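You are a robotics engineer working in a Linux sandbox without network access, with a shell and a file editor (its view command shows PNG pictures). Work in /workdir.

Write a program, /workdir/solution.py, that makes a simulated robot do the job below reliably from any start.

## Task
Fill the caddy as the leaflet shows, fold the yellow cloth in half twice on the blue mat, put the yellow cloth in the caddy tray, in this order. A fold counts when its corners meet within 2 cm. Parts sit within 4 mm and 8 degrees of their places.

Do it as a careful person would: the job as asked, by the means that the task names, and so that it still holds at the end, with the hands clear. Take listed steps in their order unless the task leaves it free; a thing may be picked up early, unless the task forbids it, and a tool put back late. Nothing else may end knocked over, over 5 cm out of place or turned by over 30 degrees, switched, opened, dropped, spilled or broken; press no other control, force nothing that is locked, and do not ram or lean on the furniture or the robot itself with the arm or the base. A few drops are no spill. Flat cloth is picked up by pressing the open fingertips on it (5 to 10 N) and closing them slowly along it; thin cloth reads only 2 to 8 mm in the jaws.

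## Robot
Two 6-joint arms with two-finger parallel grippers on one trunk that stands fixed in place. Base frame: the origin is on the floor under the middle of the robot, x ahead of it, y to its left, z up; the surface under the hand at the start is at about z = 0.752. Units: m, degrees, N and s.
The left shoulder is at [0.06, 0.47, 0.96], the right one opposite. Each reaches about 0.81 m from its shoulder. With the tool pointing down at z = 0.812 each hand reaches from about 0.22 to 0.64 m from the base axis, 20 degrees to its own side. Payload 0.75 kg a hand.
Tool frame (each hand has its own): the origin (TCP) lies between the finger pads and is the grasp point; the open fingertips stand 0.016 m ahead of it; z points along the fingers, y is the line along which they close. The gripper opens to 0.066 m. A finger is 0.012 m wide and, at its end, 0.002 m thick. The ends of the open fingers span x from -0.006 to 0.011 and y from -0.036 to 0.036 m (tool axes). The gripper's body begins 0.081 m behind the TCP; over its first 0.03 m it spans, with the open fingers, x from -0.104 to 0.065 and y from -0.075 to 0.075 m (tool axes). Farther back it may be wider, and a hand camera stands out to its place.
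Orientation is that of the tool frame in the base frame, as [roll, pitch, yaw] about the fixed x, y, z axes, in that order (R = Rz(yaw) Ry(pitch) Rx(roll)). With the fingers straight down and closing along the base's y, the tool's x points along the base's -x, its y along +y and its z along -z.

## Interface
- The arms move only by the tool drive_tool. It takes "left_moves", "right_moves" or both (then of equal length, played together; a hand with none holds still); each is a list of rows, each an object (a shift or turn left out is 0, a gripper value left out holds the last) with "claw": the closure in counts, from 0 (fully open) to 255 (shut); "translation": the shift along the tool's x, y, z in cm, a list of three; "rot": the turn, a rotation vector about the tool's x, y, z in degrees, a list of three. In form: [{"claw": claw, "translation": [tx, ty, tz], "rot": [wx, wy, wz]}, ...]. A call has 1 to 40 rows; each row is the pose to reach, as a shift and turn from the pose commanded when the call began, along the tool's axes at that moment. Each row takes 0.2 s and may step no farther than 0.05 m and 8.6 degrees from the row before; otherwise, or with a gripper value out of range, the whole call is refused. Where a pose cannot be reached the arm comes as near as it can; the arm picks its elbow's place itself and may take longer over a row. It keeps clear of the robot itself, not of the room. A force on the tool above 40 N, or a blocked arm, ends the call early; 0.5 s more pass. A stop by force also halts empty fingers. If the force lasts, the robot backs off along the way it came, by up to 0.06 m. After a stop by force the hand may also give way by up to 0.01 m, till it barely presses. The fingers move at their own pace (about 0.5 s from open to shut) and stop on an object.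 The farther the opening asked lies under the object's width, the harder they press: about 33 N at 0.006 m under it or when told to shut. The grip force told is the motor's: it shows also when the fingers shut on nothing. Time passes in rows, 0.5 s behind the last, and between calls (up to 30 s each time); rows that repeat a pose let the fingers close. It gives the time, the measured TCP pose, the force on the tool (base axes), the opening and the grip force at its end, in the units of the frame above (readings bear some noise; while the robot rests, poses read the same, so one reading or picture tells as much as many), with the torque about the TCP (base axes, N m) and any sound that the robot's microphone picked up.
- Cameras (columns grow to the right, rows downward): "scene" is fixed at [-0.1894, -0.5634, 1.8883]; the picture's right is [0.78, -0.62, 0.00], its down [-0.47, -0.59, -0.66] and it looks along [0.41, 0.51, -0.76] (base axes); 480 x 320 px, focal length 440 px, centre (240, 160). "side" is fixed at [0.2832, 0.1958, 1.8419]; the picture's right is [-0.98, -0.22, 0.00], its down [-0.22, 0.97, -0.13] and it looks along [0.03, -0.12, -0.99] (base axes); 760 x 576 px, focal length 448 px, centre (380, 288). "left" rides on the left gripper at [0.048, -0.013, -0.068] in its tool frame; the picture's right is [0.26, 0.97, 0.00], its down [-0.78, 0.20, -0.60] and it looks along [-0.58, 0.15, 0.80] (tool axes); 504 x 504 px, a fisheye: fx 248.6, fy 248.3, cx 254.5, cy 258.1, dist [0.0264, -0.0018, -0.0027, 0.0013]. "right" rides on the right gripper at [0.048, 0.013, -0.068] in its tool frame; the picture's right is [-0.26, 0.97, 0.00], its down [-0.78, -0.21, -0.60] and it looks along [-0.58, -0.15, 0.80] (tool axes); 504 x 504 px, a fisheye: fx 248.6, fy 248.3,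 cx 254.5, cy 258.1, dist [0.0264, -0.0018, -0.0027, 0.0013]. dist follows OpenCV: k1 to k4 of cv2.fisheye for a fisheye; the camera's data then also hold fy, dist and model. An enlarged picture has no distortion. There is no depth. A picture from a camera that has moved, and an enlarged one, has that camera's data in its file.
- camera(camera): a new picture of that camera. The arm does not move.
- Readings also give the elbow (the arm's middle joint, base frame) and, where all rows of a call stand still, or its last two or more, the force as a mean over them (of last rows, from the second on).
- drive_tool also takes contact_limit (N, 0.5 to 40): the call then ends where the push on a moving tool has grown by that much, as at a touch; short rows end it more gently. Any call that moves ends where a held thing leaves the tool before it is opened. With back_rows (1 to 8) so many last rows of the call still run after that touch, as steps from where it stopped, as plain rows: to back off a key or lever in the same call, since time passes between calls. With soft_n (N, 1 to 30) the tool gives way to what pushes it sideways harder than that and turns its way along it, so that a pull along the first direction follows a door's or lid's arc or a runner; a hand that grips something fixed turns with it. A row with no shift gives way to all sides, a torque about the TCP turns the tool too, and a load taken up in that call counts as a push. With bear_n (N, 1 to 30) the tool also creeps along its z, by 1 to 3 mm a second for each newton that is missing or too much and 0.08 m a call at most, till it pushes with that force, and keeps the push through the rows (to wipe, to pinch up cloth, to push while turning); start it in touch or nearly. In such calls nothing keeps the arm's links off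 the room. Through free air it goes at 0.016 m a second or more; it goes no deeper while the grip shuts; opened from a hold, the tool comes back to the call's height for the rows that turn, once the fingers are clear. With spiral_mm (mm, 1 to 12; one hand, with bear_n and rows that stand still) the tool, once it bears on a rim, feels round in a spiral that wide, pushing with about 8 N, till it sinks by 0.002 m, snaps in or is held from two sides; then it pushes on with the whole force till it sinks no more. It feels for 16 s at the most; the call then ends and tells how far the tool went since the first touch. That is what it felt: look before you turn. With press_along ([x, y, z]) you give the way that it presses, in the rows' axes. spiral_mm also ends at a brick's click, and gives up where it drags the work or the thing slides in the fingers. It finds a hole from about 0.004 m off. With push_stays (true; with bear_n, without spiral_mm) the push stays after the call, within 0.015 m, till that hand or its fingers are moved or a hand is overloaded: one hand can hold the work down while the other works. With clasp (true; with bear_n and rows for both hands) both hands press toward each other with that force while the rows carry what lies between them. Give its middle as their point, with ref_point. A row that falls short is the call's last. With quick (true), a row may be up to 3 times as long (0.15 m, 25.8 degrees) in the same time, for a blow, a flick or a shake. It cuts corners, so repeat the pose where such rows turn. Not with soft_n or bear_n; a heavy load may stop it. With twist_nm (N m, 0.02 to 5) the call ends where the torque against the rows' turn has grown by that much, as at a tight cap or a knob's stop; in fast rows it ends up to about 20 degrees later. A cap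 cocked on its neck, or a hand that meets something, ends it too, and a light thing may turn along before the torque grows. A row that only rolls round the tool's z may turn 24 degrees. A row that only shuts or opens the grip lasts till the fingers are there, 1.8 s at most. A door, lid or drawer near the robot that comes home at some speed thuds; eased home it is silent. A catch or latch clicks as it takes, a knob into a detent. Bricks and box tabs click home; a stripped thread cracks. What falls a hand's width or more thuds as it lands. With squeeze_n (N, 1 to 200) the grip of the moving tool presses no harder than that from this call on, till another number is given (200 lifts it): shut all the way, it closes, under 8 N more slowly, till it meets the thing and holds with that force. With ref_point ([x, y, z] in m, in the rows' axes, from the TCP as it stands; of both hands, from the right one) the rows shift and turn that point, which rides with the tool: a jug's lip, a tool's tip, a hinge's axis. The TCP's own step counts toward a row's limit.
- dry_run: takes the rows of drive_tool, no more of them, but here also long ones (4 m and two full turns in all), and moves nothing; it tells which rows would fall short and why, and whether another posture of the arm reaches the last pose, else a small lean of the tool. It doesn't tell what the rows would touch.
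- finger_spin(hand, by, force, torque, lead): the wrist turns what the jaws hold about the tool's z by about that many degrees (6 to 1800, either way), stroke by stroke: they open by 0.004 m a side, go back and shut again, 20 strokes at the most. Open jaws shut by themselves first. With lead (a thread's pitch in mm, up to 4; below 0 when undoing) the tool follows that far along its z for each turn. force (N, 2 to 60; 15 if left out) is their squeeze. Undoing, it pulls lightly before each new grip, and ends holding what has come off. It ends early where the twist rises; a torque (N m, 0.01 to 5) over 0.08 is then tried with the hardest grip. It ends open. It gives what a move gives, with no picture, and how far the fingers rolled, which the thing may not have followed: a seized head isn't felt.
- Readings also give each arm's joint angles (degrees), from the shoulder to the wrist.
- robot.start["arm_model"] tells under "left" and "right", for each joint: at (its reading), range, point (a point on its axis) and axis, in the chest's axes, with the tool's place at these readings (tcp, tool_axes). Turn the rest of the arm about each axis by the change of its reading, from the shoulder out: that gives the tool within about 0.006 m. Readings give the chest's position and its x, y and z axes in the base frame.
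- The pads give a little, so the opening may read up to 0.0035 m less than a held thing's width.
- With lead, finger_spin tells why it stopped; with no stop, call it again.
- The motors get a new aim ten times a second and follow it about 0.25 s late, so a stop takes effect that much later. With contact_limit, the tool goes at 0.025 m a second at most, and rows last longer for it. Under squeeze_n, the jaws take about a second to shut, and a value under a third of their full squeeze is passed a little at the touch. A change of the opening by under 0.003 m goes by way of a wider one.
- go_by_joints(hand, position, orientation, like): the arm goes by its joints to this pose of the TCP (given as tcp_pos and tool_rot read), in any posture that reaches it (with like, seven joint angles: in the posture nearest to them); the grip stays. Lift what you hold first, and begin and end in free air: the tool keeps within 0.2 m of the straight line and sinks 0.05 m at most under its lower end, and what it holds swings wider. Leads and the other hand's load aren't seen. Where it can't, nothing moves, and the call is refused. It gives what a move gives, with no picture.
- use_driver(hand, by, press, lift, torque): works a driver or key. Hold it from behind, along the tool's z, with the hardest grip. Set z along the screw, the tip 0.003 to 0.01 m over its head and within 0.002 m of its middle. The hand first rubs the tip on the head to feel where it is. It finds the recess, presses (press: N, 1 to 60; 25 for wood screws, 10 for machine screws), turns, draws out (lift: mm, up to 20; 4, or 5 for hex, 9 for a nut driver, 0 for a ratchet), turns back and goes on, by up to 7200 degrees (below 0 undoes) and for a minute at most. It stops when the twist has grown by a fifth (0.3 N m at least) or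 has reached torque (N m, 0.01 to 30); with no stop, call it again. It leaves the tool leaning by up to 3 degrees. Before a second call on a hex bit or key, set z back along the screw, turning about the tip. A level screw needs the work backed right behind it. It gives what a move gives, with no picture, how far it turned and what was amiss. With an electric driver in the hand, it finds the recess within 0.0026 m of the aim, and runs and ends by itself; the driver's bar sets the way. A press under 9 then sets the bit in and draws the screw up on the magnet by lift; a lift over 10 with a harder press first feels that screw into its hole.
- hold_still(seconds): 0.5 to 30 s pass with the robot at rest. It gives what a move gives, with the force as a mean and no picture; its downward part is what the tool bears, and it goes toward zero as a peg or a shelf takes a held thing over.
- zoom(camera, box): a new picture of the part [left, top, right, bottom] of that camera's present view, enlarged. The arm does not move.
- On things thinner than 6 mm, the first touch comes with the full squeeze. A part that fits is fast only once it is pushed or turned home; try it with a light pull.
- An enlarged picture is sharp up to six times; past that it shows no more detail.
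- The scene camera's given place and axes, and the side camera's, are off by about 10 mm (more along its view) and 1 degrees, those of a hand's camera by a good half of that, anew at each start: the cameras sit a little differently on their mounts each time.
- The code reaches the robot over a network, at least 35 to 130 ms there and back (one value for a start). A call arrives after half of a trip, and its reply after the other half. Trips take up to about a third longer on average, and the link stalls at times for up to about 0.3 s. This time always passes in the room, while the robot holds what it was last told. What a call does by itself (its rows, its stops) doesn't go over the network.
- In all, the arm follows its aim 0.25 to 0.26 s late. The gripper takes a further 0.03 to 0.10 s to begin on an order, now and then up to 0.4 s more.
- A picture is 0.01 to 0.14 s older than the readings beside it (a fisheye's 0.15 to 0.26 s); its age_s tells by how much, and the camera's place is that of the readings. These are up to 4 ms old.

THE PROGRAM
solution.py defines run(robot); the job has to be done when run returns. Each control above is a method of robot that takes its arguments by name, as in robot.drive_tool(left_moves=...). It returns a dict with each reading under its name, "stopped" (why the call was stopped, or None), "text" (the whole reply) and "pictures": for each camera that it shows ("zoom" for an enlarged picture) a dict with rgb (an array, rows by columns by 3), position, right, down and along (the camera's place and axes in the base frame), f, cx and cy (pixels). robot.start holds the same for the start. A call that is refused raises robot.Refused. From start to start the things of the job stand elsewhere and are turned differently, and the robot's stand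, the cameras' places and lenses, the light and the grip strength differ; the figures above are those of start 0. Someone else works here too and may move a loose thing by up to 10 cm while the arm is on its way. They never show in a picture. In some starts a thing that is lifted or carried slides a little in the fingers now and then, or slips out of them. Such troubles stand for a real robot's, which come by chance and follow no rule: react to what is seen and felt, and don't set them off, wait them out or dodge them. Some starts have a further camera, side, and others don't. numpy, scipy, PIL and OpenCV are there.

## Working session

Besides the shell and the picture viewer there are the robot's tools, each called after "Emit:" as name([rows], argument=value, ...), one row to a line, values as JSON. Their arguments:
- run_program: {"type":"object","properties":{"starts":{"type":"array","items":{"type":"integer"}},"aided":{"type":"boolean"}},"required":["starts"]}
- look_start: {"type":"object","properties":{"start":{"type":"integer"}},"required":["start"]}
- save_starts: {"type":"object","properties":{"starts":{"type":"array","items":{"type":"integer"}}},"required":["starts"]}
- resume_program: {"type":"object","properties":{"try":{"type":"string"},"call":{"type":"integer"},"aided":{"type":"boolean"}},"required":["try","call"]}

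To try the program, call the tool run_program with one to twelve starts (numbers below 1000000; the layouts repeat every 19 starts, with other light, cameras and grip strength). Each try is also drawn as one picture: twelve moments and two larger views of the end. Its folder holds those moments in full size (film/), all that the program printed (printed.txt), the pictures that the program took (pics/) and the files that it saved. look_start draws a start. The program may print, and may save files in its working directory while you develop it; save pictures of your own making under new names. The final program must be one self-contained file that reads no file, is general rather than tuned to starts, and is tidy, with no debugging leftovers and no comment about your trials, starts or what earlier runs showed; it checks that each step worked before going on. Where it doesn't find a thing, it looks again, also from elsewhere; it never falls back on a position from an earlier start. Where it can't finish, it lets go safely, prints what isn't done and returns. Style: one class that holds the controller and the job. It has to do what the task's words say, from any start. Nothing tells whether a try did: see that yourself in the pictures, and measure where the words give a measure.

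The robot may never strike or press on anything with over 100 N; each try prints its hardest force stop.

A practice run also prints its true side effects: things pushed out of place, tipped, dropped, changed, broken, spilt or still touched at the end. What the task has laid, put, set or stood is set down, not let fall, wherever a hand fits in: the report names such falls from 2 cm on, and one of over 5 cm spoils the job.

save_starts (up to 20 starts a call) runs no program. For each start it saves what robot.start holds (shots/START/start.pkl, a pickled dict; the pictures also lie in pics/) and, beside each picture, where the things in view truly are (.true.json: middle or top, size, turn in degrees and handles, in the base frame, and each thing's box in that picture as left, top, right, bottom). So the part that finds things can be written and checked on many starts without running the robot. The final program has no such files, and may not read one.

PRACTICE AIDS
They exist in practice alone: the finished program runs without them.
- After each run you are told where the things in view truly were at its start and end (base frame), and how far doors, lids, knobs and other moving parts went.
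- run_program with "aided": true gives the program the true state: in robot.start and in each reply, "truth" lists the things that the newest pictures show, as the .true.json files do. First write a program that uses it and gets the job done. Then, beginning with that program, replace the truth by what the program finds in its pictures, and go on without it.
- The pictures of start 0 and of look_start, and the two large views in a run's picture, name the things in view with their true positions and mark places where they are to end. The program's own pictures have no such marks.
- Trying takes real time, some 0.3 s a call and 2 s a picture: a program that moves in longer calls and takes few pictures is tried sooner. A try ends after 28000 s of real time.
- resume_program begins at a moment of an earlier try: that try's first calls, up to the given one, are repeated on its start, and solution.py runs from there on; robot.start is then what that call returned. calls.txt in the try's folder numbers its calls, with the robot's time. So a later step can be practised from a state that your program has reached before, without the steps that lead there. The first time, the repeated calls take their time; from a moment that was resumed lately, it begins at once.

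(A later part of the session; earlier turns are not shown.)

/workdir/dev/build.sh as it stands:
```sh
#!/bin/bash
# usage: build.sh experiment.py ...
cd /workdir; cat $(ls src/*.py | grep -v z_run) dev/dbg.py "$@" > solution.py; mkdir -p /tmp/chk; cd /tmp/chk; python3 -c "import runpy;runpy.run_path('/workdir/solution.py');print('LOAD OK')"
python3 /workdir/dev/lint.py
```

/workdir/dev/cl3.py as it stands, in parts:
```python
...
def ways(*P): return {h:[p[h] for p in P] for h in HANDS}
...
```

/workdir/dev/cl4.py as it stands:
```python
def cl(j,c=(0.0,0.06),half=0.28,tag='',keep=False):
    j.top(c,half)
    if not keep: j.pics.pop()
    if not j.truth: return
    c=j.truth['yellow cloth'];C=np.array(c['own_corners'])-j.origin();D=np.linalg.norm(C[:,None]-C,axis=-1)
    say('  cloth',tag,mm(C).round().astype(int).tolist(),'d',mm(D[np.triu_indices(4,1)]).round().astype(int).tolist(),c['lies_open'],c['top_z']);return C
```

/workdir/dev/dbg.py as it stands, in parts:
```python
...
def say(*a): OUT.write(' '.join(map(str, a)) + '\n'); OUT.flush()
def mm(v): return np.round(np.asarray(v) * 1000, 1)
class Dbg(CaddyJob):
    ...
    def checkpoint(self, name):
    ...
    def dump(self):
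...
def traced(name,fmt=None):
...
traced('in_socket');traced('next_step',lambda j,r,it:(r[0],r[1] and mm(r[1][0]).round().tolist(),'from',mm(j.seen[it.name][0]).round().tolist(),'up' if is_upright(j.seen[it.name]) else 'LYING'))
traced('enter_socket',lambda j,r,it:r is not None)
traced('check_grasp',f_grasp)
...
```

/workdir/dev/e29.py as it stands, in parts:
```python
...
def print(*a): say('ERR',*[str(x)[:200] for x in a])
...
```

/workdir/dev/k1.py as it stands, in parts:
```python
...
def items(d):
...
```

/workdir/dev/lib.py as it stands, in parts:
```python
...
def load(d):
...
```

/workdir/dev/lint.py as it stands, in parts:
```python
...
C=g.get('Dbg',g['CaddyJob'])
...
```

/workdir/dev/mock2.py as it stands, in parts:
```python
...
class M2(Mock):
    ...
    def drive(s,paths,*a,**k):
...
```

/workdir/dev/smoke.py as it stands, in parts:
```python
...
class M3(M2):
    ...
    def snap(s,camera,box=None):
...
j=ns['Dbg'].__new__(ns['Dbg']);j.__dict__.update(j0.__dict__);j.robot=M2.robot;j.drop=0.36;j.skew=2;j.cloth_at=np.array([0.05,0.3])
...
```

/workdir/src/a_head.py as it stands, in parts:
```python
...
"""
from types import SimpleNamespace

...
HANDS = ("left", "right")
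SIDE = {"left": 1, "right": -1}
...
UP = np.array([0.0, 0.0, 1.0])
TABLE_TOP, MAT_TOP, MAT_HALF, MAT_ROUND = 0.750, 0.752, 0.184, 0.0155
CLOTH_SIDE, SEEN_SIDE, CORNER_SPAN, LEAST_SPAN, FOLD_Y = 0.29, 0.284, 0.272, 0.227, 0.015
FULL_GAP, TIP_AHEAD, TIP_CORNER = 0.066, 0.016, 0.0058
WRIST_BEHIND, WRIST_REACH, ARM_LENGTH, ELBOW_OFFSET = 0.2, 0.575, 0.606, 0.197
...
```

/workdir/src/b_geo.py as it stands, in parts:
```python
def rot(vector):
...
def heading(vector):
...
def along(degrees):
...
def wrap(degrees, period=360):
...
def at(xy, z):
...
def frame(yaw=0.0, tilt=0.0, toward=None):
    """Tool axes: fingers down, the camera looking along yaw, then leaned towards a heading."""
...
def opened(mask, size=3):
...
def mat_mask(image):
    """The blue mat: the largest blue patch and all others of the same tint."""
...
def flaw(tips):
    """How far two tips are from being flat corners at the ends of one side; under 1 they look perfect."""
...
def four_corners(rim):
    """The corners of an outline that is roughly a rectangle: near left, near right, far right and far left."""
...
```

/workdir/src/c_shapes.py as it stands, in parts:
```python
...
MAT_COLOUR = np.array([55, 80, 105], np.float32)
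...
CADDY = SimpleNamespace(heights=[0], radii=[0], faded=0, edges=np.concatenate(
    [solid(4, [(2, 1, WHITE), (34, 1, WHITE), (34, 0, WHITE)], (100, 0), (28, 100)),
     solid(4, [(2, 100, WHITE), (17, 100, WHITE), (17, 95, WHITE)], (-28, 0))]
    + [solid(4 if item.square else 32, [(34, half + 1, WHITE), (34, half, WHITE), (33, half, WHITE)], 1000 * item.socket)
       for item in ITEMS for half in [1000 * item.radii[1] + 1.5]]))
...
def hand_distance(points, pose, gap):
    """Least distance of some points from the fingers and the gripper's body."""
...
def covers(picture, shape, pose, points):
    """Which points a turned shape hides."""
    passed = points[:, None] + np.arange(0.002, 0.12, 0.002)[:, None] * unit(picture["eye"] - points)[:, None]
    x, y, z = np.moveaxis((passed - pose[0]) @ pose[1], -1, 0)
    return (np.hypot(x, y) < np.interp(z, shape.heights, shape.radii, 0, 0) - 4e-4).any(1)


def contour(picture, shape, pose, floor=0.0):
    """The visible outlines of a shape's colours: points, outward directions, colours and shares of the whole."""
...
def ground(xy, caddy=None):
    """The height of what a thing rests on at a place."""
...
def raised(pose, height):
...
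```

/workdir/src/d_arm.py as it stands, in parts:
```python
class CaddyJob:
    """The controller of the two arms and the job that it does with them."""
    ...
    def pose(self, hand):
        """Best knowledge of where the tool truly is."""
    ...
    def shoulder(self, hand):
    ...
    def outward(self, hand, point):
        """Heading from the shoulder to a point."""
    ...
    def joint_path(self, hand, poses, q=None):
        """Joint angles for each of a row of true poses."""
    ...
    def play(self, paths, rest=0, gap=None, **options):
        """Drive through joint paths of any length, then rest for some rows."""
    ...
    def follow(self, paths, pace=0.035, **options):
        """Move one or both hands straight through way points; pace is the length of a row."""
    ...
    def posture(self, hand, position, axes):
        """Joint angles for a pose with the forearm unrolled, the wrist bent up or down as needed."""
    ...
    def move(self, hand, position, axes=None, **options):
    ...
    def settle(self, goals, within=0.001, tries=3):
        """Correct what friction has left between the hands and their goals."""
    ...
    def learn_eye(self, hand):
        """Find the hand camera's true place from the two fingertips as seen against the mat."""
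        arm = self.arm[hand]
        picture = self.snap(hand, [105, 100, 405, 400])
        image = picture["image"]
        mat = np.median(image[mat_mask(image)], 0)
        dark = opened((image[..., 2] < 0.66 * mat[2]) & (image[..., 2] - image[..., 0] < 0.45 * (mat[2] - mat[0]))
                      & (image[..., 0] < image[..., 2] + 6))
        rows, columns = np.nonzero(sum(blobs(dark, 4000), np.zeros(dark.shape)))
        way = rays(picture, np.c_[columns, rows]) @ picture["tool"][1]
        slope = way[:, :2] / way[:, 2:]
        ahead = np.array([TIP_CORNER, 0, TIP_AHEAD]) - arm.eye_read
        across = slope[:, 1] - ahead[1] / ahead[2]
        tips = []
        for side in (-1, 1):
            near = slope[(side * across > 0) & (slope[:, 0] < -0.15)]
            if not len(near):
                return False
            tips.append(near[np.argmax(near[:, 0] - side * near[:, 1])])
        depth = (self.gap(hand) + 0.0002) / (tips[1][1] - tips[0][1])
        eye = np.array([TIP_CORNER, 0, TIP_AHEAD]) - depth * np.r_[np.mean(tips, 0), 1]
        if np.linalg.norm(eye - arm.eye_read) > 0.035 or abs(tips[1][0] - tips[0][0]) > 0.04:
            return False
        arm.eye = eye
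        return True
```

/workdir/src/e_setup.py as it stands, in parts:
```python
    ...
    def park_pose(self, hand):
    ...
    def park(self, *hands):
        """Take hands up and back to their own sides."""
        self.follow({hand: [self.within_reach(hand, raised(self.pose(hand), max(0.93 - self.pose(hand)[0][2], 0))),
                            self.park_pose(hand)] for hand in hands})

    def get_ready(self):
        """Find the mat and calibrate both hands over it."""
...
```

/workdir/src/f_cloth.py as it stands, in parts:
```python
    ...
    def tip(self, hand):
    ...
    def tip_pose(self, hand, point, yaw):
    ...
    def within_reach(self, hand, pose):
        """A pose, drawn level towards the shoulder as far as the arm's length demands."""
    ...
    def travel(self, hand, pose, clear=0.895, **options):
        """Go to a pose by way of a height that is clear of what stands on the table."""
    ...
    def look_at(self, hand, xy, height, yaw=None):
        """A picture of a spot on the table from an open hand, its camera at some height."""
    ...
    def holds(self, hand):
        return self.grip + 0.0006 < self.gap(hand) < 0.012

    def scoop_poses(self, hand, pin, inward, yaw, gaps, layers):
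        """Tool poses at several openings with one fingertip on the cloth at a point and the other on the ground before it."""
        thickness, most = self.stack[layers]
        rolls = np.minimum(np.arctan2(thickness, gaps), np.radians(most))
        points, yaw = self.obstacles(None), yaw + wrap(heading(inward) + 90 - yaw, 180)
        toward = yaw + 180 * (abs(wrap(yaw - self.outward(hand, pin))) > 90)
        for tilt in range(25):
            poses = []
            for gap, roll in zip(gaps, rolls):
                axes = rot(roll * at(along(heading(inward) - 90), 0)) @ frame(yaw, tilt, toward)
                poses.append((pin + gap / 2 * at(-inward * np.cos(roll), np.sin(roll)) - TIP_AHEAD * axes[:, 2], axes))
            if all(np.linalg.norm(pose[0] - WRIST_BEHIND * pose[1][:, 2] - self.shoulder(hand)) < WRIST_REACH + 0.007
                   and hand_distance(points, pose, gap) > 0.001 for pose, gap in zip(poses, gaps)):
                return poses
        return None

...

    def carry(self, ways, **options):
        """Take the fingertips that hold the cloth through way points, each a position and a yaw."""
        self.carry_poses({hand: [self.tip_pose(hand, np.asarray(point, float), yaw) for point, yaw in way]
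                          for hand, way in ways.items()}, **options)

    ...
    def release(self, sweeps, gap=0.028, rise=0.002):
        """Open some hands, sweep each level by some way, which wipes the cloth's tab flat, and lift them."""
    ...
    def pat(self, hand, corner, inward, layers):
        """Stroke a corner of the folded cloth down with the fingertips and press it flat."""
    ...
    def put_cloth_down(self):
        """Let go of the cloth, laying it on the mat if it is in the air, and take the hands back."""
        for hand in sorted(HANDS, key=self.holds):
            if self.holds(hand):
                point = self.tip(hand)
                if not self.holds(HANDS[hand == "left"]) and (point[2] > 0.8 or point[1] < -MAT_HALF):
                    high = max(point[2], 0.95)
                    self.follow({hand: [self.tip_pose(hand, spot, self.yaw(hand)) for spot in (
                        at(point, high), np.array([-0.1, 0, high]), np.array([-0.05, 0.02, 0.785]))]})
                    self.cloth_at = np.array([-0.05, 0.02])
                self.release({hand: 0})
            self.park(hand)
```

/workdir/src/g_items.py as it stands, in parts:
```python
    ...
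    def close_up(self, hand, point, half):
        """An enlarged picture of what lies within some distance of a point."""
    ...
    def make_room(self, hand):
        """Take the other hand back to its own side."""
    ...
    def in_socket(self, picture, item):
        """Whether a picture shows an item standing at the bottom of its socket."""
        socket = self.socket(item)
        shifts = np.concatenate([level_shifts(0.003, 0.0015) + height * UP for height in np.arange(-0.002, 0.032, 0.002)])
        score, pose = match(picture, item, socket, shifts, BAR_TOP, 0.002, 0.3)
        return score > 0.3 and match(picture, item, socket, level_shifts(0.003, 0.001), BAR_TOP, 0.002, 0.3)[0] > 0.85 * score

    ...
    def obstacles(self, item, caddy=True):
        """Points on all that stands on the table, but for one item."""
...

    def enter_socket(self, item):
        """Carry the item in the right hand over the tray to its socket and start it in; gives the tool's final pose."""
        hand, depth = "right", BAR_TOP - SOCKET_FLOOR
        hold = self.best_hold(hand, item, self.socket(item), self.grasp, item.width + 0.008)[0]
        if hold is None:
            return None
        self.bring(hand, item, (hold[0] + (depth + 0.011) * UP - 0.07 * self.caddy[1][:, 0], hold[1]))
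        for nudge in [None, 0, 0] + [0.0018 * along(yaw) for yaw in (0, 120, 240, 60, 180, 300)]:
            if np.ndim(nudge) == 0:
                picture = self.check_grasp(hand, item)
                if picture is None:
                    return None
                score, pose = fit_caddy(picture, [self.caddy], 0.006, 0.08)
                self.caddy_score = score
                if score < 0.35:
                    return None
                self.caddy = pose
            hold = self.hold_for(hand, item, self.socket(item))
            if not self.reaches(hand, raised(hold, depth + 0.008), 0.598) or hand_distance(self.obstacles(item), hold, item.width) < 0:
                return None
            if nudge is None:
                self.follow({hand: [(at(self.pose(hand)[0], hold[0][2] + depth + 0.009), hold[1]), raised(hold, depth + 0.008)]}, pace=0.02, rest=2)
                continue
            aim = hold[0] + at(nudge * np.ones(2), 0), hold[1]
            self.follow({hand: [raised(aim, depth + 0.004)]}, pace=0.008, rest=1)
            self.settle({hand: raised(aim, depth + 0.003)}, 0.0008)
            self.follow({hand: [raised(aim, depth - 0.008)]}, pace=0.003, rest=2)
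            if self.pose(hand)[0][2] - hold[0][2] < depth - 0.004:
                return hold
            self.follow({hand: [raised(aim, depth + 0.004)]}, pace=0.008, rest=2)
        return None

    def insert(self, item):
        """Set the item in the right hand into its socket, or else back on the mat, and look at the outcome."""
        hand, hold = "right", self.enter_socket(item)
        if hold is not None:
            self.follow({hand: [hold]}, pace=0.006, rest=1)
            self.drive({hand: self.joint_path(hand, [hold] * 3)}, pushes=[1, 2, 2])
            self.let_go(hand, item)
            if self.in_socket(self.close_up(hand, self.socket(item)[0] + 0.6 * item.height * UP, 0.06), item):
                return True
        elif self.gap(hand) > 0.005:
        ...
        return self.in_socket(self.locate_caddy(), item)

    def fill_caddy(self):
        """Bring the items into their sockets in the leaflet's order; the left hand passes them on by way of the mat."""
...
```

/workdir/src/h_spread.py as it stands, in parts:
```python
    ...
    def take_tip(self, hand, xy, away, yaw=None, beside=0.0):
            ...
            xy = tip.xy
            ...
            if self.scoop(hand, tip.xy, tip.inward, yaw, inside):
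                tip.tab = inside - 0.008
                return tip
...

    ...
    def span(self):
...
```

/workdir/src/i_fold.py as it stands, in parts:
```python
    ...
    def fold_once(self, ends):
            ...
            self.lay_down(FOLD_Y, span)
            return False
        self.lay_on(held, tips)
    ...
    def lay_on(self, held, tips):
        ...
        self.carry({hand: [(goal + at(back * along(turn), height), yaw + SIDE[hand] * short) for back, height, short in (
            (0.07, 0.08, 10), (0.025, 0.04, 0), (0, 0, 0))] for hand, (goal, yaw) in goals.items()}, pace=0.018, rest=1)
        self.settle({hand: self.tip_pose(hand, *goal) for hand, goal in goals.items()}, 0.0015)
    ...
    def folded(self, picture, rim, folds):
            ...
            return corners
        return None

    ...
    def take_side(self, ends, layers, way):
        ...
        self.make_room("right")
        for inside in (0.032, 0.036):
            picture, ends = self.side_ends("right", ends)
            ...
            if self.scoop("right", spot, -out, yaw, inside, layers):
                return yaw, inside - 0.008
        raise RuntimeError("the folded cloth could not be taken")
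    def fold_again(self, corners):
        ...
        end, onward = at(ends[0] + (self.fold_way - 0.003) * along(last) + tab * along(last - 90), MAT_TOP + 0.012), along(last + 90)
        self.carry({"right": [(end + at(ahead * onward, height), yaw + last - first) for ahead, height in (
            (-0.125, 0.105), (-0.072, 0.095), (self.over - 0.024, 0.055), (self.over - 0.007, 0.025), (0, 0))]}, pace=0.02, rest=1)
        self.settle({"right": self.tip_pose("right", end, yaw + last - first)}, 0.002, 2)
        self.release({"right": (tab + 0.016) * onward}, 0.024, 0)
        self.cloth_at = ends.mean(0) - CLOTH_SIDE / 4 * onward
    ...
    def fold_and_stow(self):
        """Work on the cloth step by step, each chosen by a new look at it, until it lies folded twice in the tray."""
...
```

```bash
cd /workdir && grep -v "^   look" runs/039_start151/out.txt | sed -n '/VARIANT/,$p' | head -34 | cut -c1-210; python3 - <<'E'
import pickle,numpy as np
L=pickle.load(open('runs/039_start151/log.pkl','rb'));print({h:np.degrees(a.q).round() for h,a in L['arm'].items()});print(np.degrees(L['arm']['left'].limits).round().tolist())
E
sed -n '/side_ends/,$p' runs/039_start142/out.txt | grep -v "^   look" | head -12 | cut -c1-200; grep -B3 "side_ends" runs/039_start142/out.txt | head -4 | cut -c1-200
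```

```text
VARIANT 151 /workdir/runs/039_start151 0.03 0.06 0.012 0.8
  cloth start [[-24, 369, 757], [12, 293, 751], [141, 245, 751], [151, 435, 751]] d [84, 206, 187, 138, 199, 190] 0.34 0.808
 374.9 scoop left -> (True, [12.0, 293.0], 50, 'tilt', 2, 0.0018, 25.2) p1
  cloth draw_out [[-111, 79, 766], [-83, -88, 756], [74, 96, 753], [17, 221, 751]] d [170, 186, 192, 242, 325, 137] 0.51 0.793
 399.2 scoop left -> (True, [-89.0, 111.0], -36, 'tilt', 1, 0.0023, 8.2) p3
 415.7 scoop right -> (True, [-100.0, -68.0], 62, 'tilt', 2, 0.0021, 8.0) p4
 421.5 stretch -> (272, 275) p4
 435.3 fold_once -> (False, [([17, 222], 96), ([-70, -52], 34)], 'held', [175, 101], [6.5, 2.6]) p6
  cloth fold_once [[-18, 121, 756], [33, -135, 753], [-105, -37, 754], [20, 226, 751]] d [261, 180, 112, 169, 361, 291] 0.48 0.791
 457.7 scoop left -> (True, [-13.0, 161.0], -25, 'tilt', 1, 0.003, 25.0) p8
 475.2 scoop right -> (False, [-99.0, 5.0], 36, 'tilt', 16, 0.0, 10.4) p9
 488.3 scoop right -> (True, [-106.0, 15.0], 16, 'tilt', 18, 0.0021, 6.3) p10
 491.4 stretch -> (227, 214) p10
   stopped 499.2 stopped in row 6 (right hand): the held thing left the tool; the commanded pose is now the
ERR the cloth slipped or caught
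  cloth put_cloth_down [[-112, 302, 751], [-41, 100, 753], [-51, 367, 825], [-84, 261, 951]] d [214, 116, 206, 277, 259, 168] 0.26 1.016
ERR the left hand was held up
  cloth put_cloth_down [[-46, 239, 752], [-54, 92, 753], [-67, 357, 820], [-90, 249, 952]] d [147, 138, 205, 274, 256, 172] 0.27 1.013
 546.6 scoop left -> (True, [-109.0, 55.0], -71, 'tilt', 2, 0.0015, 25.0) p14
ERR the cloth slipped or caught
  cloth put_cloth_down [[-47, 287, 753], [-35, 85, 753], [-64, 351, 807], [-75, 257, 955]] d [202, 85, 206, 273, 268, 176] 0.27 1.015
ERR the left hand was held up
  cloth put_cloth_down [[-40, 275, 752], [-47, 152, 758], [-74, 356, 821], [-81, 245, 954]] d [123, 112, 208, 215, 220, 173] 0.2 1.016
 594.1 scoop left -> (True, [-178.0, 56.0], 63, 'tilt', 1, 0.0027, 25.0) p20
  cloth draw_out [[-174, 90, 766], [-64, 158, 753], [-160, -24, 756], [-99, -86, 753]] d [130, 115, 192, 206, 246, 87] 0.28 0.823
 616.6 scoop left -> (True, [-127.0, -30.0], -13, 'tilt', 1, 0.0031, 8.7) p22
 624.9 hanging_length -> 273 p23
  cloth spread [[-48, -98, 755], [-49, -133, 753], [-66, 5, 760], [28, 54, 785]] d [35, 105, 173, 139, 205, 109] 0.43 0.846
 656.6 scoop left -> (False, [-46.0, 87.0], -82, 'tilt', 3, 0.0, 1.3) p25
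 666.8 scoop left -> (True, [-19.0, 92.0], -109, 'tilt', 2, 0.0024, 6.6) p26
 674.2 hanging_length -> 282 p27
 693.6 scoop right -> (True, [-45.0, -144.0], 76, 'tilt', 1, 0.0019, 25.0) p29
 701.9 stretch -> (257, 254) p29
 758.7 scoop left -> (True, [-183.0, 72.0], -45, 'tilt', 1, 0.0028, 24.5) p34
{'left': array([  47.,    6.,  127.,   -0.,   45., -151.]), 'right': array([ 14.,  -7., 104.,   2.,  82.,   1.])}
[[-175.0, 175.0], [-104.0, 70.0], [2.0, 178.0], [-175.0, 175.0], [-105.0, 126.0], [-175.0, 175.0]]
 656.2 side_ends right -> [[-119.0, -170.0], [30.0, -152.0]] p20
 665.6 scoop right -> (True, [-59.0, -168.0], 97, 'tilt', 12, 0.0017, 33.1) p20
ERR the cloth is not where it was
  cloth put_cloth_down [[-159, -43, 760], [-68, 99, 753], [-144, -26, 757], [-120, 77, 753]] d [169, 23, 126, 146, 56, 106] 0.27 0.793
 688.3 folded -> (False, [131.0, 112.0, 187.0, 117.0], 37.1) p22
 703.4 scoop left -> (True, [-118.0, 76.0], -56, 'tilt', 1, 0.0018, 20.2) p24
 724.8 scoop right -> (True, [-141.0, 45.0], 37, 'tilt', 17, 0.0023, 32.5) p26
ERR the hands would meet
  cloth put_cloth_down [[-143, 134, 758], [-41, 126, 753], [-120, 135, 757], [-47, 200, 751]] d [102, 23, 117, 80, 74, 98] 0.23 0.796
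 759.4 scoop left -> (True, [-46.0, 13.0], 96, 'tilt', 2, 0.0025, 8.6) p29
 766.4 hanging_length -> 181 p30
  cloth spread [[-158, -56, 769], [-20, -28, 756], [-77, 24, 753], [-180, -66, 762]] d [141, 115, 25, 77, 165, 137] 0.29 0.806
  cloth fold_once [[-153, 105, 770], [-117, -166, 766], [-115, -168, 753], [-149, 121, 753]] d [273, 276, 24, 13, 289, 291] 0.5 0.77
 624.6 folded -> (True, [286.0, 143.0, 304.0, 142.0], 8.2) p18
  cloth pat [[-160, 109, 761], [-119, -170, 764], [-115, -168, 753], [-149, 122, 753]] d [282, 281, 19, 12, 294, 292] 0.51 0.768
 656.2 side_ends right -> [[-119.0, -170.0], [30.0, -152.0]] p20
```

```bash
cd /workdir && mkdir -p old/v4 && cp src/*.py old/v4/ && python3 - <<'E'
import re
def sub(f,a,b,n=1):
    s=open(f).read();assert s.count(a)>=1,(f,a);open(f,'w').write(s.replace(a,b) if n==0 else s.replace(a,b,n))
sub('src/a_head.py','from types import','from contextlib import suppress\nfrom types import')
sub('src/c_shapes.py','np.arange(0.002, 0.12, 0.002)[:, None]','np.arange(0.002, 0.16, 0.002)[:, None]')
# eye
sub('src/d_arm.py','''        image = picture["image"]
        mat = np.median(image[mat_mask(image)], 0)
        dark = opened((image[..., 2] < 0.66 * mat[2]) & (image[..., 2] - image[..., 0] < 0.45 * (mat[2] - mat[0]))
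                      & (image[..., 0] < image[..., 2] + 6))
''','''        image = picture["image"]
        red, _, blue = np.moveaxis(image * MAT_COLOUR / np.median(image[mat_mask(image)], 0), -1, 0)
        dark = opened((blue < 69) & (blue - red < 22) & (red - blue < 8))
''')
# park
sub('src/e_setup.py','''        self.follow({hand: [self.within_reach(hand, raised(self.pose(hand), max(0.93 - self.pose(hand)[0][2], 0))),
                            self.park_pose(hand)] for hand in hands})
''','''        lifted = {hand: self.within_reach(hand, raised(self.pose(hand), max(0.93 - self.pose(hand)[0][2], 0))) for hand in hands}
        with suppress(RuntimeError):
            if self.follow({hand: [lifted[hand], self.park_pose(hand)] for hand in hands}):
                return
        for hand in hands:
            with suppress(RuntimeError):
                self.move(hand, *lifted[hand])
            start, goal = self.arm[hand].q, self.posture(hand, *self.park_pose(hand))
            self.play({hand: list(np.linspace(start, goal, int(np.abs(goal - start).sum() / 0.07) + 2))})
''')
sub('src/f_cloth.py','''            if self.holds(hand):
                point = self.tip(hand)
                if not self.holds(HANDS[hand == "left"]) and (point[2] > 0.8 or point[1] < -MAT_HALF):
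                    high = max(point[2], 0.95)
                    self.follow({hand: [self.tip_pose(hand, spot, self.yaw(hand)) for spot in (
                        at(point, high), np.array([-0.1, 0, high]), np.array([-0.05, 0.02, 0.785]))]})
                    self.cloth_at = np.array([-0.05, 0.02])
                self.release({hand: 0})
            self.park(hand)
''','''            point = self.tip(hand)
            if self.holds(hand) and not self.holds(HANDS[hand == "left"]) and (point[2] > 0.8 or point[1] < -MAT_HALF):
                high, self.cloth_at = max(point[2], 0.95), np.array([-0.06, 0.03 * SIDE[hand]])
                with suppress(RuntimeError):
                    self.follow({hand: [self.tip_pose(hand, spot, self.yaw(hand)) for spot in (
                        at(point, high), at(self.cloth_at - [0.04, 0], high), at(self.cloth_at, 0.785))]})
            with suppress(RuntimeError):
                if self.gap(hand) < 0.012:
                    self.release({hand: 0})
            self.park(hand)
''')
# scoop
s=open('src/f_cloth.py').read();a=s.index('    def scoop_poses');b=s.index('    def carry(')
s=s[:a]+'''    def scoop_poses(self, hand, pin, inward, yaw, gaps, step):
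        """Tool poses at several openings with one fingertip over a point and the other a step lower, on the ground before it."""
        rolls = np.minimum(np.arctan2(step, gaps), np.radians(3) if step < 0.003 else max(step / 0.016, 0.2))
        points, yaw = self.obstacles(None), yaw + wrap(heading(inward) + 90 - yaw, 180)
        toward = yaw + 180 * (abs(wrap(yaw - self.outward(hand, pin))) > 90)
        for tilt in range(25):
            poses = []
            for gap, roll in zip(gaps, rolls):
                axes = rot(roll * at(along(heading(inward) - 90), 0)) @ frame(yaw, tilt, toward)
                poses.append((pin + gap / 2 * at(-inward * np.cos(roll), np.sin(roll)) - TIP_AHEAD * axes[:, 2], axes))
            if all(np.linalg.norm(pose[0] - WRIST_BEHIND * pose[1][:, 2] - self.shoulder(hand)) < WRIST_REACH + 0.007
                   and hand_distance(points, pose, gap) > 0.001 for pose, gap in zip(poses, gaps)):
                return poses
        return None

    def fingertips(self, hand, inward):
        """The places of the outer and the inner fingertip."""
        half = self.pose(hand)[1][:, 1] * (self.gap(hand) / 2 + 0.001)
        return self.tip(hand) + np.outer([-1, 1], half * np.sign(half[:2] @ inward))

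    def feel_stack(self, hand, pose, inward, force):
        """Rock the open hand from the fingertip on the ground to the one on the cloth; gives the cloth's height."""
        heights = []
        for finger, rolls, lifts in ((0, [4] * 7, (0.018, 0.011, 0.006, 0.002, 0, 0, 0)), (1, (2, 0, -2, -3, -3), [0] * 5)):
            way = [(pose[0] + lift * UP, rot(np.radians(roll) * at(along(heading(inward) - 90), 0)) @ pose[1])
                   for roll, lift in zip(rolls, lifts)]
            self.drive({hand: self.joint_path(hand, way)}, pushes=[force * (lift < 0.001) for lift in lifts])
            heights.append(self.fingertips(hand, inward)[finger, 2])
        self.felt = heights
        return heights[1] - heights[0]

    def scoop(self, hand, rim, inward, yaw, inside=0.024, layers=1, force=7):
        """Pin the cloth with one fingertip and slide the other against its rim; tells if it is held."""
        gaps = np.maximum((inside + 0.01) * np.r_[np.linspace(1, 0, 9), 0, 0], GRIP_GAP)
        for slant in (0, 15, -15, 30, -30, 40, -40):
            way = along(heading(inward) + slant)
            pin = at(rim + (inward + way) / 2 * inside, ground(rim, self.caddy))
            poses = self.scoop_poses(hand, pin, way, yaw, gaps, LAYER * layers)
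            if poses:
                break
        else:
            return False
        above = raised(poses[0], 0.025)
        self.travel(hand, above, gap=gaps[0], rest=1)
        self.settle({hand: above}, 0.002)
        lifts = (0.018, 0.011, 0.007, 0.004, 0.001, 0.001)
        if layers > 1:
            step = np.clip(self.feel_stack(hand, poses[0], way, force) - self.hover, 0.003, 0.012)
            poses, lifts = self.scoop_poses(hand, pin, way, yaw, gaps, step) or poses, (0.001, 0.001)
        pushes = np.r_[0, 0, 0, 0, force / 2, force + 0.3 * (np.arange(12) % 2)] if layers == 1 else force + 0.3 * (np.arange(13) % 2)
        self.drive({hand: self.joint_path(hand, [raised(poses[0], lift) for lift in lifts] + [raised(pose, 0.001) for pose in poses])},
                   np.r_[np.full(len(lifts), gaps[0]), gaps], pushes)
        self.slip = (pin - self.tip(hand))[:2] @ way
        self.follow({hand: [raised(self.pose(hand), 0.015)]}, pace=0.008, gap=GRIP_GAP, rest=1)
        return self.holds(hand)

'''+s[b:]
s=s.replace('self.grip + 0.0006','GRIP_GAP + 0.0006');open('src/f_cloth.py','w').write(s)
sub('src/a_head.py','FULL_GAP, TIP_AHEAD','LAYER, GRIP_GAP = 0.002, 0.0005\nFULL_GAP, TIP_AHEAD')
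sub('src/h_spread.py','tip.tab = inside - 0.008','tip.tab = inside - 0.012')
sub('src/i_fold.py','(0.07, 0.08, 10), (0.025, 0.04, 0)','(0.07, 0.06, 10), (0.025, 0.022, 0)')
sub('src/i_fold.py','for inside in (0.032, 0.036):','for inside in (self.bite[layers], 0.036):')
sub('src/i_fold.py','return yaw, inside - 0.008','return yaw, inside - 0.011 - max(self.slip - 0.003, 0)')
sub('src/i_fold.py','''for ahead, height in (
            (-0.125, 0.105), (-0.072, 0.095), (self.over - 0.024, 0.055), (self.over - 0.007, 0.025), (0, 0))]}''','''for ahead, height in self.profile]}''')
sub('src/i_fold.py','(tab + 0.016) * onward}, 0.024, 0)','(tab + 0.014) * onward}, 0.024, self.iron)')
# items
sub('src/g_items.py','return score > 0.3 and','return score > 0.55 and')
sub('src/g_items.py','''                if score < 0.35:
                    return None
                self.caddy = pose
''','''                if score > 0.3:
                    self.caddy = pose
                elif score < 0.2 and contour(picture, CADDY, pose)[3].sum() > 0.1:
                    return None
''')
sub('src/g_items.py','''            self.follow({hand: [raised(aim, depth - 0.008)]}, pace=0.003, rest=2)
            if self.pose(hand)[0][2] - hold[0][2] < depth - 0.004:
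                return hold
''','''            self.follow({hand: [raised(aim, depth - 0.01)]}, pace=0.003, rest=2)
            if self.pose(hand)[0][2] - hold[0][2] < depth - 0.006:
                self.follow({hand: [hold]}, pace=0.006, rest=1)
                self.drive({hand: self.joint_path(hand, [hold] * 3)}, pushes=[1, 2, 2])
                self.seat_miss = self.pose(hand)[0] - hold[0]
                if np.linalg.norm(self.pose(hand)[0] - hold[0]) < 0.008:
                    return True
                self.follow({hand: [raised(self.pose(hand), depth + 0.012)]}, pace=0.008, rest=1)
                return False
''')
s=open('src/g_items.py').read();a=s.index('    def enter_socket');b=s.index('    def insert')
e=s[a:b].replace('return None','return False').replace('and start it in; gives the tool\'s final pose.','and lower it in; tells if it went to the bottom.')
s=s[:a]+e+s[b:]
s=s.replace('''        hand, hold = "right", self.enter_socket(item)
        if hold is not None:
            self.follow({hand: [hold]}, pace=0.006, rest=1)
            self.drive({hand: self.joint_path(hand, [hold] * 3)}, pushes=[1, 2, 2])
''','''        hand = "right"
        if self.enter_socket(item):
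''');open('src/g_items.py','w').write(s)
sub('dev/dbg.py',"lambda j,r,it:r is not None)","lambda j,r,it:(r,mm(getattr(j,'seat_miss',0)).tolist()))")
E
cat > dev/k4.py <<'E'
from lib import *
# learn_eye offline on first zoom pictures
import types
for d in ['runs/039_start133/log.pkl']+sorted(glob.glob('runs/03[89]_*/items.pkl'))[::2]:
    L=pickle.load(open(d,'rb'));j=CaddyJob.__new__(CaddyJob);j.arm=L['arm'];out=[]
    for h in HANDS:
        for p in [p for p in L['pics'][:8] if p['camera']==h and p.get('model')!='fisheye'][:1]:
            old=j.arm[h].eye.copy();p['image']=cv2.GaussianBlur(p['rgb'].astype(np.float32),(0,0),0.8);j.snap=lambda *a:p;j.gap=lambda h:p['gap']
            out+=[h,j.learn_eye(h),(1000*(j.arm[h].eye-old)).round(1)]
    print(d[5:18],*out)
E
python3 dev/k4.py; cat dev/mock2.py | head -40; cat dev/smoke.py
```

```text
039_start133/ left True [-12.7  -2.4  18.1] right True [0. 0. 0.]
038_start114/ left True [-0.6  0.   1. ] right True [0. 0. 0.]
038_start117/ left True [0. 0. 0.] right True [0. 0. 0.]
038_start119/ left True [0. 0. 0.] right True [-0.2 -0.   0. ]
038_start121/ left True [-0.3 -0.   0.2] right True [ 0.2  0.2 -0.3]
038_start124/ left True [-0.1  0.   0. ] right True [0. 0. 0.]
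038_start126/ left True [ 0.3  0.  -0.2] right True [0. 0. 0.]
039_start134/ left True [0. 0. 0.] right True [0. 0. 0.]
039_start137/ left True [0. 0. 0.] right True [ 0.2 -0.1 -0.4]
039_start139/ left True [0. 0. 0.] right True [0. 0. 0.]
039_start142/ left True [0. 0. 0.] right True [-0.2 -0.   0. ]
039_start144/ left True [ 0.1  0.  -0.3] right True [-0.2  0.1  0.3]
039_start151/ left True [0. 0. 0.] right True [0. 0. 0.]
from mock import *
CaddyJob.grip=0.0;CaddyJob.stack={1:(0.0027,3),2:(0.0054,13),4:(0.009,20)};CaddyJob.fold_sweep=0.03;CaddyJob.fold_way=0.056;CaddyJob.over=0.012;CaddyJob.stow_z=0.815;CaddyJob.attempts=6
class M2(Mock):
    robot=SimpleNamespace(Refused=KeyError)
    def drive(s,paths,*a,**k):
        r=super().drive(paths,*a,**k);s.low('apart',hands_apart(s.pose('left'),s.pose('right')));return r
    def draw_out(s,xy,away,goal):
        super().draw_out(xy,away,goal);w=55 if goal[1]<0.05 else -30;B=goal-0.016*along(w);s.poly=B+np.array([[0,0],0.29*along(w-22),0.36*along(w),0.16*along(w+45)]) if xy[1]>0.2 or w>0 else np.array([B,B+0.29*along(-56),[0.1,0.0],[0.04,0.2]])
    def low(s,k,v):
        if v<s.worst.get(k,(9e9,))[0]: s.worst[k]=(round(float(v),3),'.'.join(dict.fromkeys(f.name for f in traceback.extract_stack()[2:-1] if f.name not in('drive','play','follow','follow_apart','carry_poses','<genexpr>'))))
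    def fold_once(s,e):
        r=super().fold_once(e);s.poly=rect(-0.142,0.003 if r else 0.085,FOLD_Y-0.145,FOLD_Y+0.145,s.skew);return r
    def fold_again(s,c):
        s.pulled=max(s.shoulder('right')[1]+0.52,-0.012);super().fold_again(c);s.poly=rect(-0.142,0.003,s.pulled-0.145,s.pulled,s.skew)
    def side_ends(s,h,e):
        if h=='left': s.poly=rect(-0.142,0.003,s.pulled-0.2,s.pulled,s.skew)
        return super().side_ends(h,e)
    def stow(s,c):
        super().stow(c);s.poly=rect(-0.1375,0.0075,-0.3825,-0.2375)
    def hanging_length(s):
        s.move("right",np.array([-0.17,-0.36,0.92]),frame(70,20),rest=2,gap=FULL_GAP);T=s.shoulder('right')[:2]+[0.31,0.44];s.poly=T+np.array([[0,0],0.07*along(30),0.3*along(65),0.3*along(80),0.07*along(115)]);return s.drop
    def trail(s,y,span,drop,end):
        CaddyJob.trail(s,y,span,drop,end);s.poly=np.array([[-0.08,y],[0.05,y-0.17],[0.05,y+0.17]]) if drop<0.25 else rect(end-0.242,end+0.05,y-0.145,y+0.145,s.skew)
    def put_cloth_down(s):
        print("  in",[f.name for f in traceback.extract_tb(sys.exc_info()[2])][:5]);super().put_cloth_down()
if __name__=='__main__':
  for shift,drop,skew in(((0,0),0.36,4),((0,0.05),0.4,-4),((-0.05,-0.05),0.3,5),((-0.05,0.05),0.39,0)):
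    for what in 'fs':
      j=M2(np.array(shift));j.robot=M2.robot;j.drop=drop;j.skew=skew;j.cloth_at=np.array([0.05,0.3])
      try:
        j.poly=np.array([[0,0.376],[0.008,0.272],[0.193,0.209],[0.197,0.414]])
        if what=='f': j.fold_and_stow()
        else: j.poor_rounds=j.good_rounds=0;j.fold_once(j.spread(*j.find_cloth(),0))
        print('ok',what,round(j.t))
      except Exception as e: print("FAIL",e,[f.name for f in traceback.extract_tb(sys.exc_info()[2])][:6])
      print(shift,{k:v for k,v in j.worst.items() if v[0]<dict(room=0.004,apart=0.02,J6=12,J7=25).get(k,0.003)})
"""exercise the debug wrappers offline: python3 dev/smoke.py cl4.py e27.py"""
import sys,os
from mock2 import *
import mock2
start=pickle.load(open('/workdir/shots/0/start.pkl','rb'))
ns=dict(vars(mock2))
class M3(M2):
    def drive(s,*a,**k):
        r=super().drive(*a,**k);s.now['time_s']=s.t;return r
    def snap(s,camera,box=None):
        if camera in HANDS: return super().snap(camera,box)
        return dict(start['pictures'][camera],camera=camera)
M3.learn_pose=lambda s,p:p.update(edge_fit=1.0)
ns['CaddyJob']=M3
src=''.join(open('/workdir/dev/'+f).read() for f in ['dbg.py']+sys.argv[1:])
j0=M3(np.zeros(2))
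os.makedirs('/tmp/chk/x_start114',exist_ok=True);os.chdir('/tmp/chk/x_start114')
exec(src,ns)
j=ns['Dbg'].__new__(ns['Dbg']);j.__dict__.update(j0.__dict__);j.robot=M2.robot;j.drop=0.36;j.skew=2;j.cloth_at=np.array([0.05,0.3])
j.fixed={k:v for k,v in start['pictures'].items() if k not in HANDS}
j.now.update(time_s=0,text='',**{h+k:0 for h in HANDS for k in('_gripper_force','_force')})
j.poly=np.array([[0,0.376],[0.008,0.272],[0.193,0.209],[0.197,0.414]])
ns['experiment'](j);ns['print']('x');j.dump()
sys.stdout.write(open('out.txt').read()[-2500:])
# fake robot: the real class up to its first move
import runpy
g=runpy.run_path('/workdir/solution.py')
class R:
    Refused=KeyError
    def drive_tool(s,**k): raise SystemError('first move')
r=R();r.start=start;g['run'](r);sys.stdout.write(open('out.txt').read()[-200:])
```

```bash
cd /workdir && cat > dev/e30.py <<'E'

import re
def print(*a): say('ERR',*[str(x)[:200] for x in a])
PROFILES=[[(-0.125,0.105),(-0.07,0.062),(-0.025,0.022),(0,0)],[(-0.15,0.075),(-0.08,0.052),(-0.025,0.02),(0,0)],[(-0.17,0.06),(-0.11,0.04),(-0.03,0.018),(0,0)]]
CaddyJob.fold_sweep=0;CaddyJob.fold_way=0.06;CaddyJob.attempts=20;CaddyJob.stow_z=0.805;CaddyJob.bite={2:0.028,4:0.034};CaddyJob.hover=0.0006;CaddyJob.iron=0;CaddyJob.profile=PROFILES[0];CaddyJob.felt=[0,0];CaddyJob.slip=0
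traced('scoop',lambda j,r,h,xy,u,*a:(r,mm(xy).round().tolist(),round(heading(u)),'tilt',int(np.degrees(np.arccos(-j.pose(h)[1][2,2]))),j.gap(h),j.now[h+'_gripper_force'],'slip',float(mm(j.slip)),*(['felt',mm(np.array(j.felt)-MAT_TOP).tolist()] if len(a)>2 else [])))
traced('stretch',lambda j,r,*a:(int(mm(r)),int(mm(j.span()))));traced('hanging_length',lambda j,r,*a:int(mm(r)))
traced('fold_once',lambda j,r,*a:(r,[(mm(t.xy).round().astype(int).tolist(),int(t.angle)) for t in j.trailing[1]],'held',[int(t.angle) for t in j.trailing[0]],[round(float(flaw(t)),1) for t in j.trailing]))
traced('folded',lambda j,r,*a:(r is not None,mm(j.measured[0]).round().tolist(),float(mm(j.measured[1]))))
traced('side_ends',lambda j,r,*a:mm(r[1]).round().tolist())
traced('fetch')
def after(name):
    base=getattr(Dbg,name)
    def f(j,*a,**k):
        r=base(j,*a,**k);cl(j,tag=name);return r
    setattr(Dbg,name,f)
for n in('draw_out','spread','fold_once','fold_again','stow','put_cloth_down'): after(n)
def peek(j,tag,P=None,half=0.11):
    P=j.tip('right')-[0,0,0.015] if P is None else P
    spot=np.array([-0.13,0.25,0.835]);pose=(spot,frame(heading(np.array([-0.09,-0.08])-spot[:2])))
    if np.linalg.norm(j.pose('left')[0]-spot)>0.02: j.travel('left',pose,gap=FULL_GAP,rest=2)
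    j.close_up('left',P,half);j.snap('right');say('%6.1f peek %s -> 0 p%d'%(j.now['time_s'],tag,len(j.pics)-2));cl(j,tag='_'+tag)
_ca=Dbg.carry_poses
def ca(j,ways,**k):
    w=ways.get('right',[])
    who=[f.name for f in traceback.extract_stack()]
    if len(ways)>1 or not w or not('fold_again' in who or 'stow' in who): return _ca(j,ways,**k)
    if len(w)==2: return _ca(j,ways,**k)
    peek(j,'a')
    for t,part in (zip('bcd',(w[:2],w[2:3],w[3:])) if len(w)==4 else [('d',w)]):
        _ca(j,{'right':part},**k);peek(j,t)
Dbg.carry_poses=ca
_fo=Dbg.folded
def shots(j,hand,C,tag):
    j.make_room(hand);j.look_at(hand,C.mean(0)+[-0.02,0.02],0.2,0);j.close_up(hand,at(C.mean(0),MAT_TOP),0.105);j.close_up(hand,at(C[0]+[0.02,-0.02],MAT_TOP),0.055);say('%6.1f shots %s -> 0 p%d'%(j.now['time_s'],tag,len(j.pics)-2))
def fo(j,p,rim,folds):
    r=_fo(j,p,rim,folds);h=p['camera'];C=four_corners(rim);j.close_up(h,at(rim.mean(0),MAT_TOP),0.2/folds+0.01)
    if r is None: return r
    if folds==1:
        for k,hand in enumerate(HANDS): j.pat(hand,C[k],along(-45*SIDE[hand]),2);j.park(hand)
        cl(j,tag='pat')
    else:
        hand=HANDS[int(C[0,1]<-0.1)];shots(j,hand,C,'raw');j.pat(hand,C[0],along(-45),4);cl(j,tag='pat');shots(j,hand,C,'patted')
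    return r
Dbg.folded=fo
STARTS=[152,153,155,156,157,158,159,161,162,163,164,170]
def variants(j):
    m=re.search(r'start(\d+)',os.getcwd());n=int(m.group(1));k=STARTS.index(n) if n in STARTS else n%12
    j.profile=PROFILES[k%3];j.fold_sweep=[0.012,0.03][k//3%2];j.fold_way=[0.06,0.068][k//6%2];j.iron=[0.001,0.006][(k+k//6)%2];j.hover=[0.0003,0.001][k//2%2]
    say('VARIANT',n,os.getcwd(),'P%d'%(k%3),j.fold_sweep,j.fold_way,j.iron,j.hover)
def experiment(j):
    if not j.placed:
        j.get_ready();j.fill_caddy();j.park(*HANDS);j.checkpoint('filled');j.dump();os.rename('log.pkl','items.pkl');del j.pics[:]
    variants(j);cl(j,tag='start');j.fold_and_stow();j.park(*HANDS);cl(j,tag='end');j.t0+=30;j.fold_and_stow()
_fc=Dbg.find_cloth
def fc(j,*a):
    j.t0=getattr(j,'t0',j.now['time_s'])
    if j.now['time_s']-j.t0>430 and not (a and a[0]<0.35): raise TimeoutError
    return _fc(j,*a)
Dbg.find_cloth=fc
E
sed -i '2s/.*/CaddyJob.fold_sweep=0.03;CaddyJob.fold_way=0.064;CaddyJob.stow_z=0.805;CaddyJob.attempts=6;CaddyJob.bite={2:0.028,4:0.034};CaddyJob.hover=0.0006;CaddyJob.iron=0;CaddyJob.profile=[(-0.17,0.06),(-0.11,0.04),(-0.03,0.018),(0,0)]/' dev/mock2.py
dev/build.sh dev/cl4.py dev/e30.py && python3 dev/mock2.py | cut -c1-250 && python3 dev/smoke.py cl4.py e30.py 2>&1 | tail -22 | cut -c1-170
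```

```text
LOAD OK
name? glob 1706
ok f 184
(0, 0) {}
ok s 132
(0, 0) {}
ok f 184
(0, 0.05) {'room': (0.002, 'fold_once.lay_down.carry')}
ok s 130
(0, 0.05) {'room': (0.002, 'fold_once.lay_down.carry')}
ok f 193
(-0.05, -0.05) {'apart': (0.011, 'fold_once.stretch.carry')}
ok s 135
(-0.05, -0.05) {'apart': (0.011, 'fold_once.stretch.carry')}
ok f 183
(-0.05, 0.05) {}
ok s 130
(-0.05, 0.05) {}
Traceback (most recent call last):
  File "/workdir/dev/smoke.py", line 23, in <module>
    ns['experiment'](j);ns['print']('x');j.dump()
    ~~~~~~~~~~~~~~~~^^^
  File "<string>", line 149, in experiment
  File "<string>", line 1648, in fold_and_stow
  File "<string>", line 153, in fc
TimeoutError
```

```bash
cd /workdir && sed -i 's/(1, (2, 0, -2, -3, -3), \[0\] \* 5)/(1, (2, 0, -2, -4, -4), [0] * 5)/' src/f_cloth.py && sed -i "s/^ns\['experiment'\](j);ns\['print'\]('x');j.dump()/try: ns['experiment'](j)\nexcept TimeoutError: pass\nns['print']('x');j.dump()/" dev/smoke.py && dev/build.sh dev/cl4.py dev/e30.py && python3 dev/smoke.py cl4.py e30.py 2>&1 | grep -v "^ *$" | tail -32 | cut -c1-150
```

```text
LOAD OK
name? glob 1706
 252.0 folded -> (True, [143.0, 145.0, 138.0, 146.0], 4.7) p37
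 253.8 shots raw -> 0 p40
  cloth pat [[-150, -135, 760], [-140, 149, 767], [-137, 150, 753], [-161, -138, 753]] d [284, 285, 13, 14, 288, 289] 0.51 0.767
 263.4 shots patted -> 0 p43
  cloth end [[-150, -135, 760], [-140, 149, 767], [-137, 150, 753], [-161, -138, 753]] d [284, 285, 13, 14, 288, 289] 0.51 0.767
 277.0 scoop right -> (True, [-106.0, -352.0], 120, 'tilt', 3, 0.002, 0, 'slip', 0.2) p45
 285.0 fetch -> None p45
  cloth spread [[-150, -135, 760], [-140, 149, 767], [-137, 150, 753], [-161, -138, 753]] d [284, 285, 13, 14, 288, 289] 0.51 0.767
 306.8 scoop right -> (True, [-92.0, -367.0], 116, 'tilt', 3, 0.002, 0, 'slip', 0.2) p47
 315.0 fetch -> None p47
  cloth spread [[-150, -135, 760], [-140, 149, 767], [-137, 150, 753], [-161, -138, 753]] d [284, 285, 13, 14, 288, 289] 0.51 0.767
 336.8 scoop right -> (True, [-106.0, -337.0], 122, 'tilt', 3, 0.002, 0, 'slip', 0.2) p49
 344.8 fetch -> None p49
  cloth spread [[-150, -135, 760], [-140, 149, 767], [-137, 150, 753], [-161, -138, 753]] d [284, 285, 13, 14, 288, 289] 0.51 0.767
 366.6 scoop right -> (True, [-106.0, -352.0], 120, 'tilt', 3, 0.002, 0, 'slip', 0.2) p51
 374.6 fetch -> None p51
  cloth spread [[-150, -135, 760], [-140, 149, 767], [-137, 150, 753], [-161, -138, 753]] d [284, 285, 13, 14, 288, 289] 0.51 0.767
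 396.4 scoop right -> (True, [-92.0, -367.0], 116, 'tilt', 3, 0.002, 0, 'slip', 0.2) p53
 404.6 fetch -> None p53
  cloth spread [[-150, -135, 760], [-140, 149, 767], [-137, 150, 753], [-161, -138, 753]] d [284, 285, 13, 14, 288, 289] 0.51 0.767
 426.4 scoop right -> (True, [-106.0, -337.0], 122, 'tilt', 3, 0.002, 0, 'slip', 0.2) p55
 434.4 fetch -> None p55
  cloth spread [[-150, -135, 760], [-140, 149, 767], [-137, 150, 753], [-161, -138, 753]] d [284, 285, 13, 14, 288, 289] 0.51 0.767
 456.2 scoop right -> (True, [-106.0, -352.0], 120, 'tilt', 3, 0.002, 0, 'slip', 0.2) p57
 464.2 fetch -> None p57
  cloth spread [[-150, -135, 760], [-140, 149, 767], [-137, 150, 753], [-161, -138, 753]] d [284, 285, 13, 14, 288, 289] 0.51 0.767
ERR x
^
  File "/workdir/dev/smoke.py", line 32, in drive_tool
    def drive_tool(s,**k): raise SystemError('first move')
                           ^^^^^^^^^^^^^^^^^^^^^^^^^^^^^^^
SystemError: first move
```

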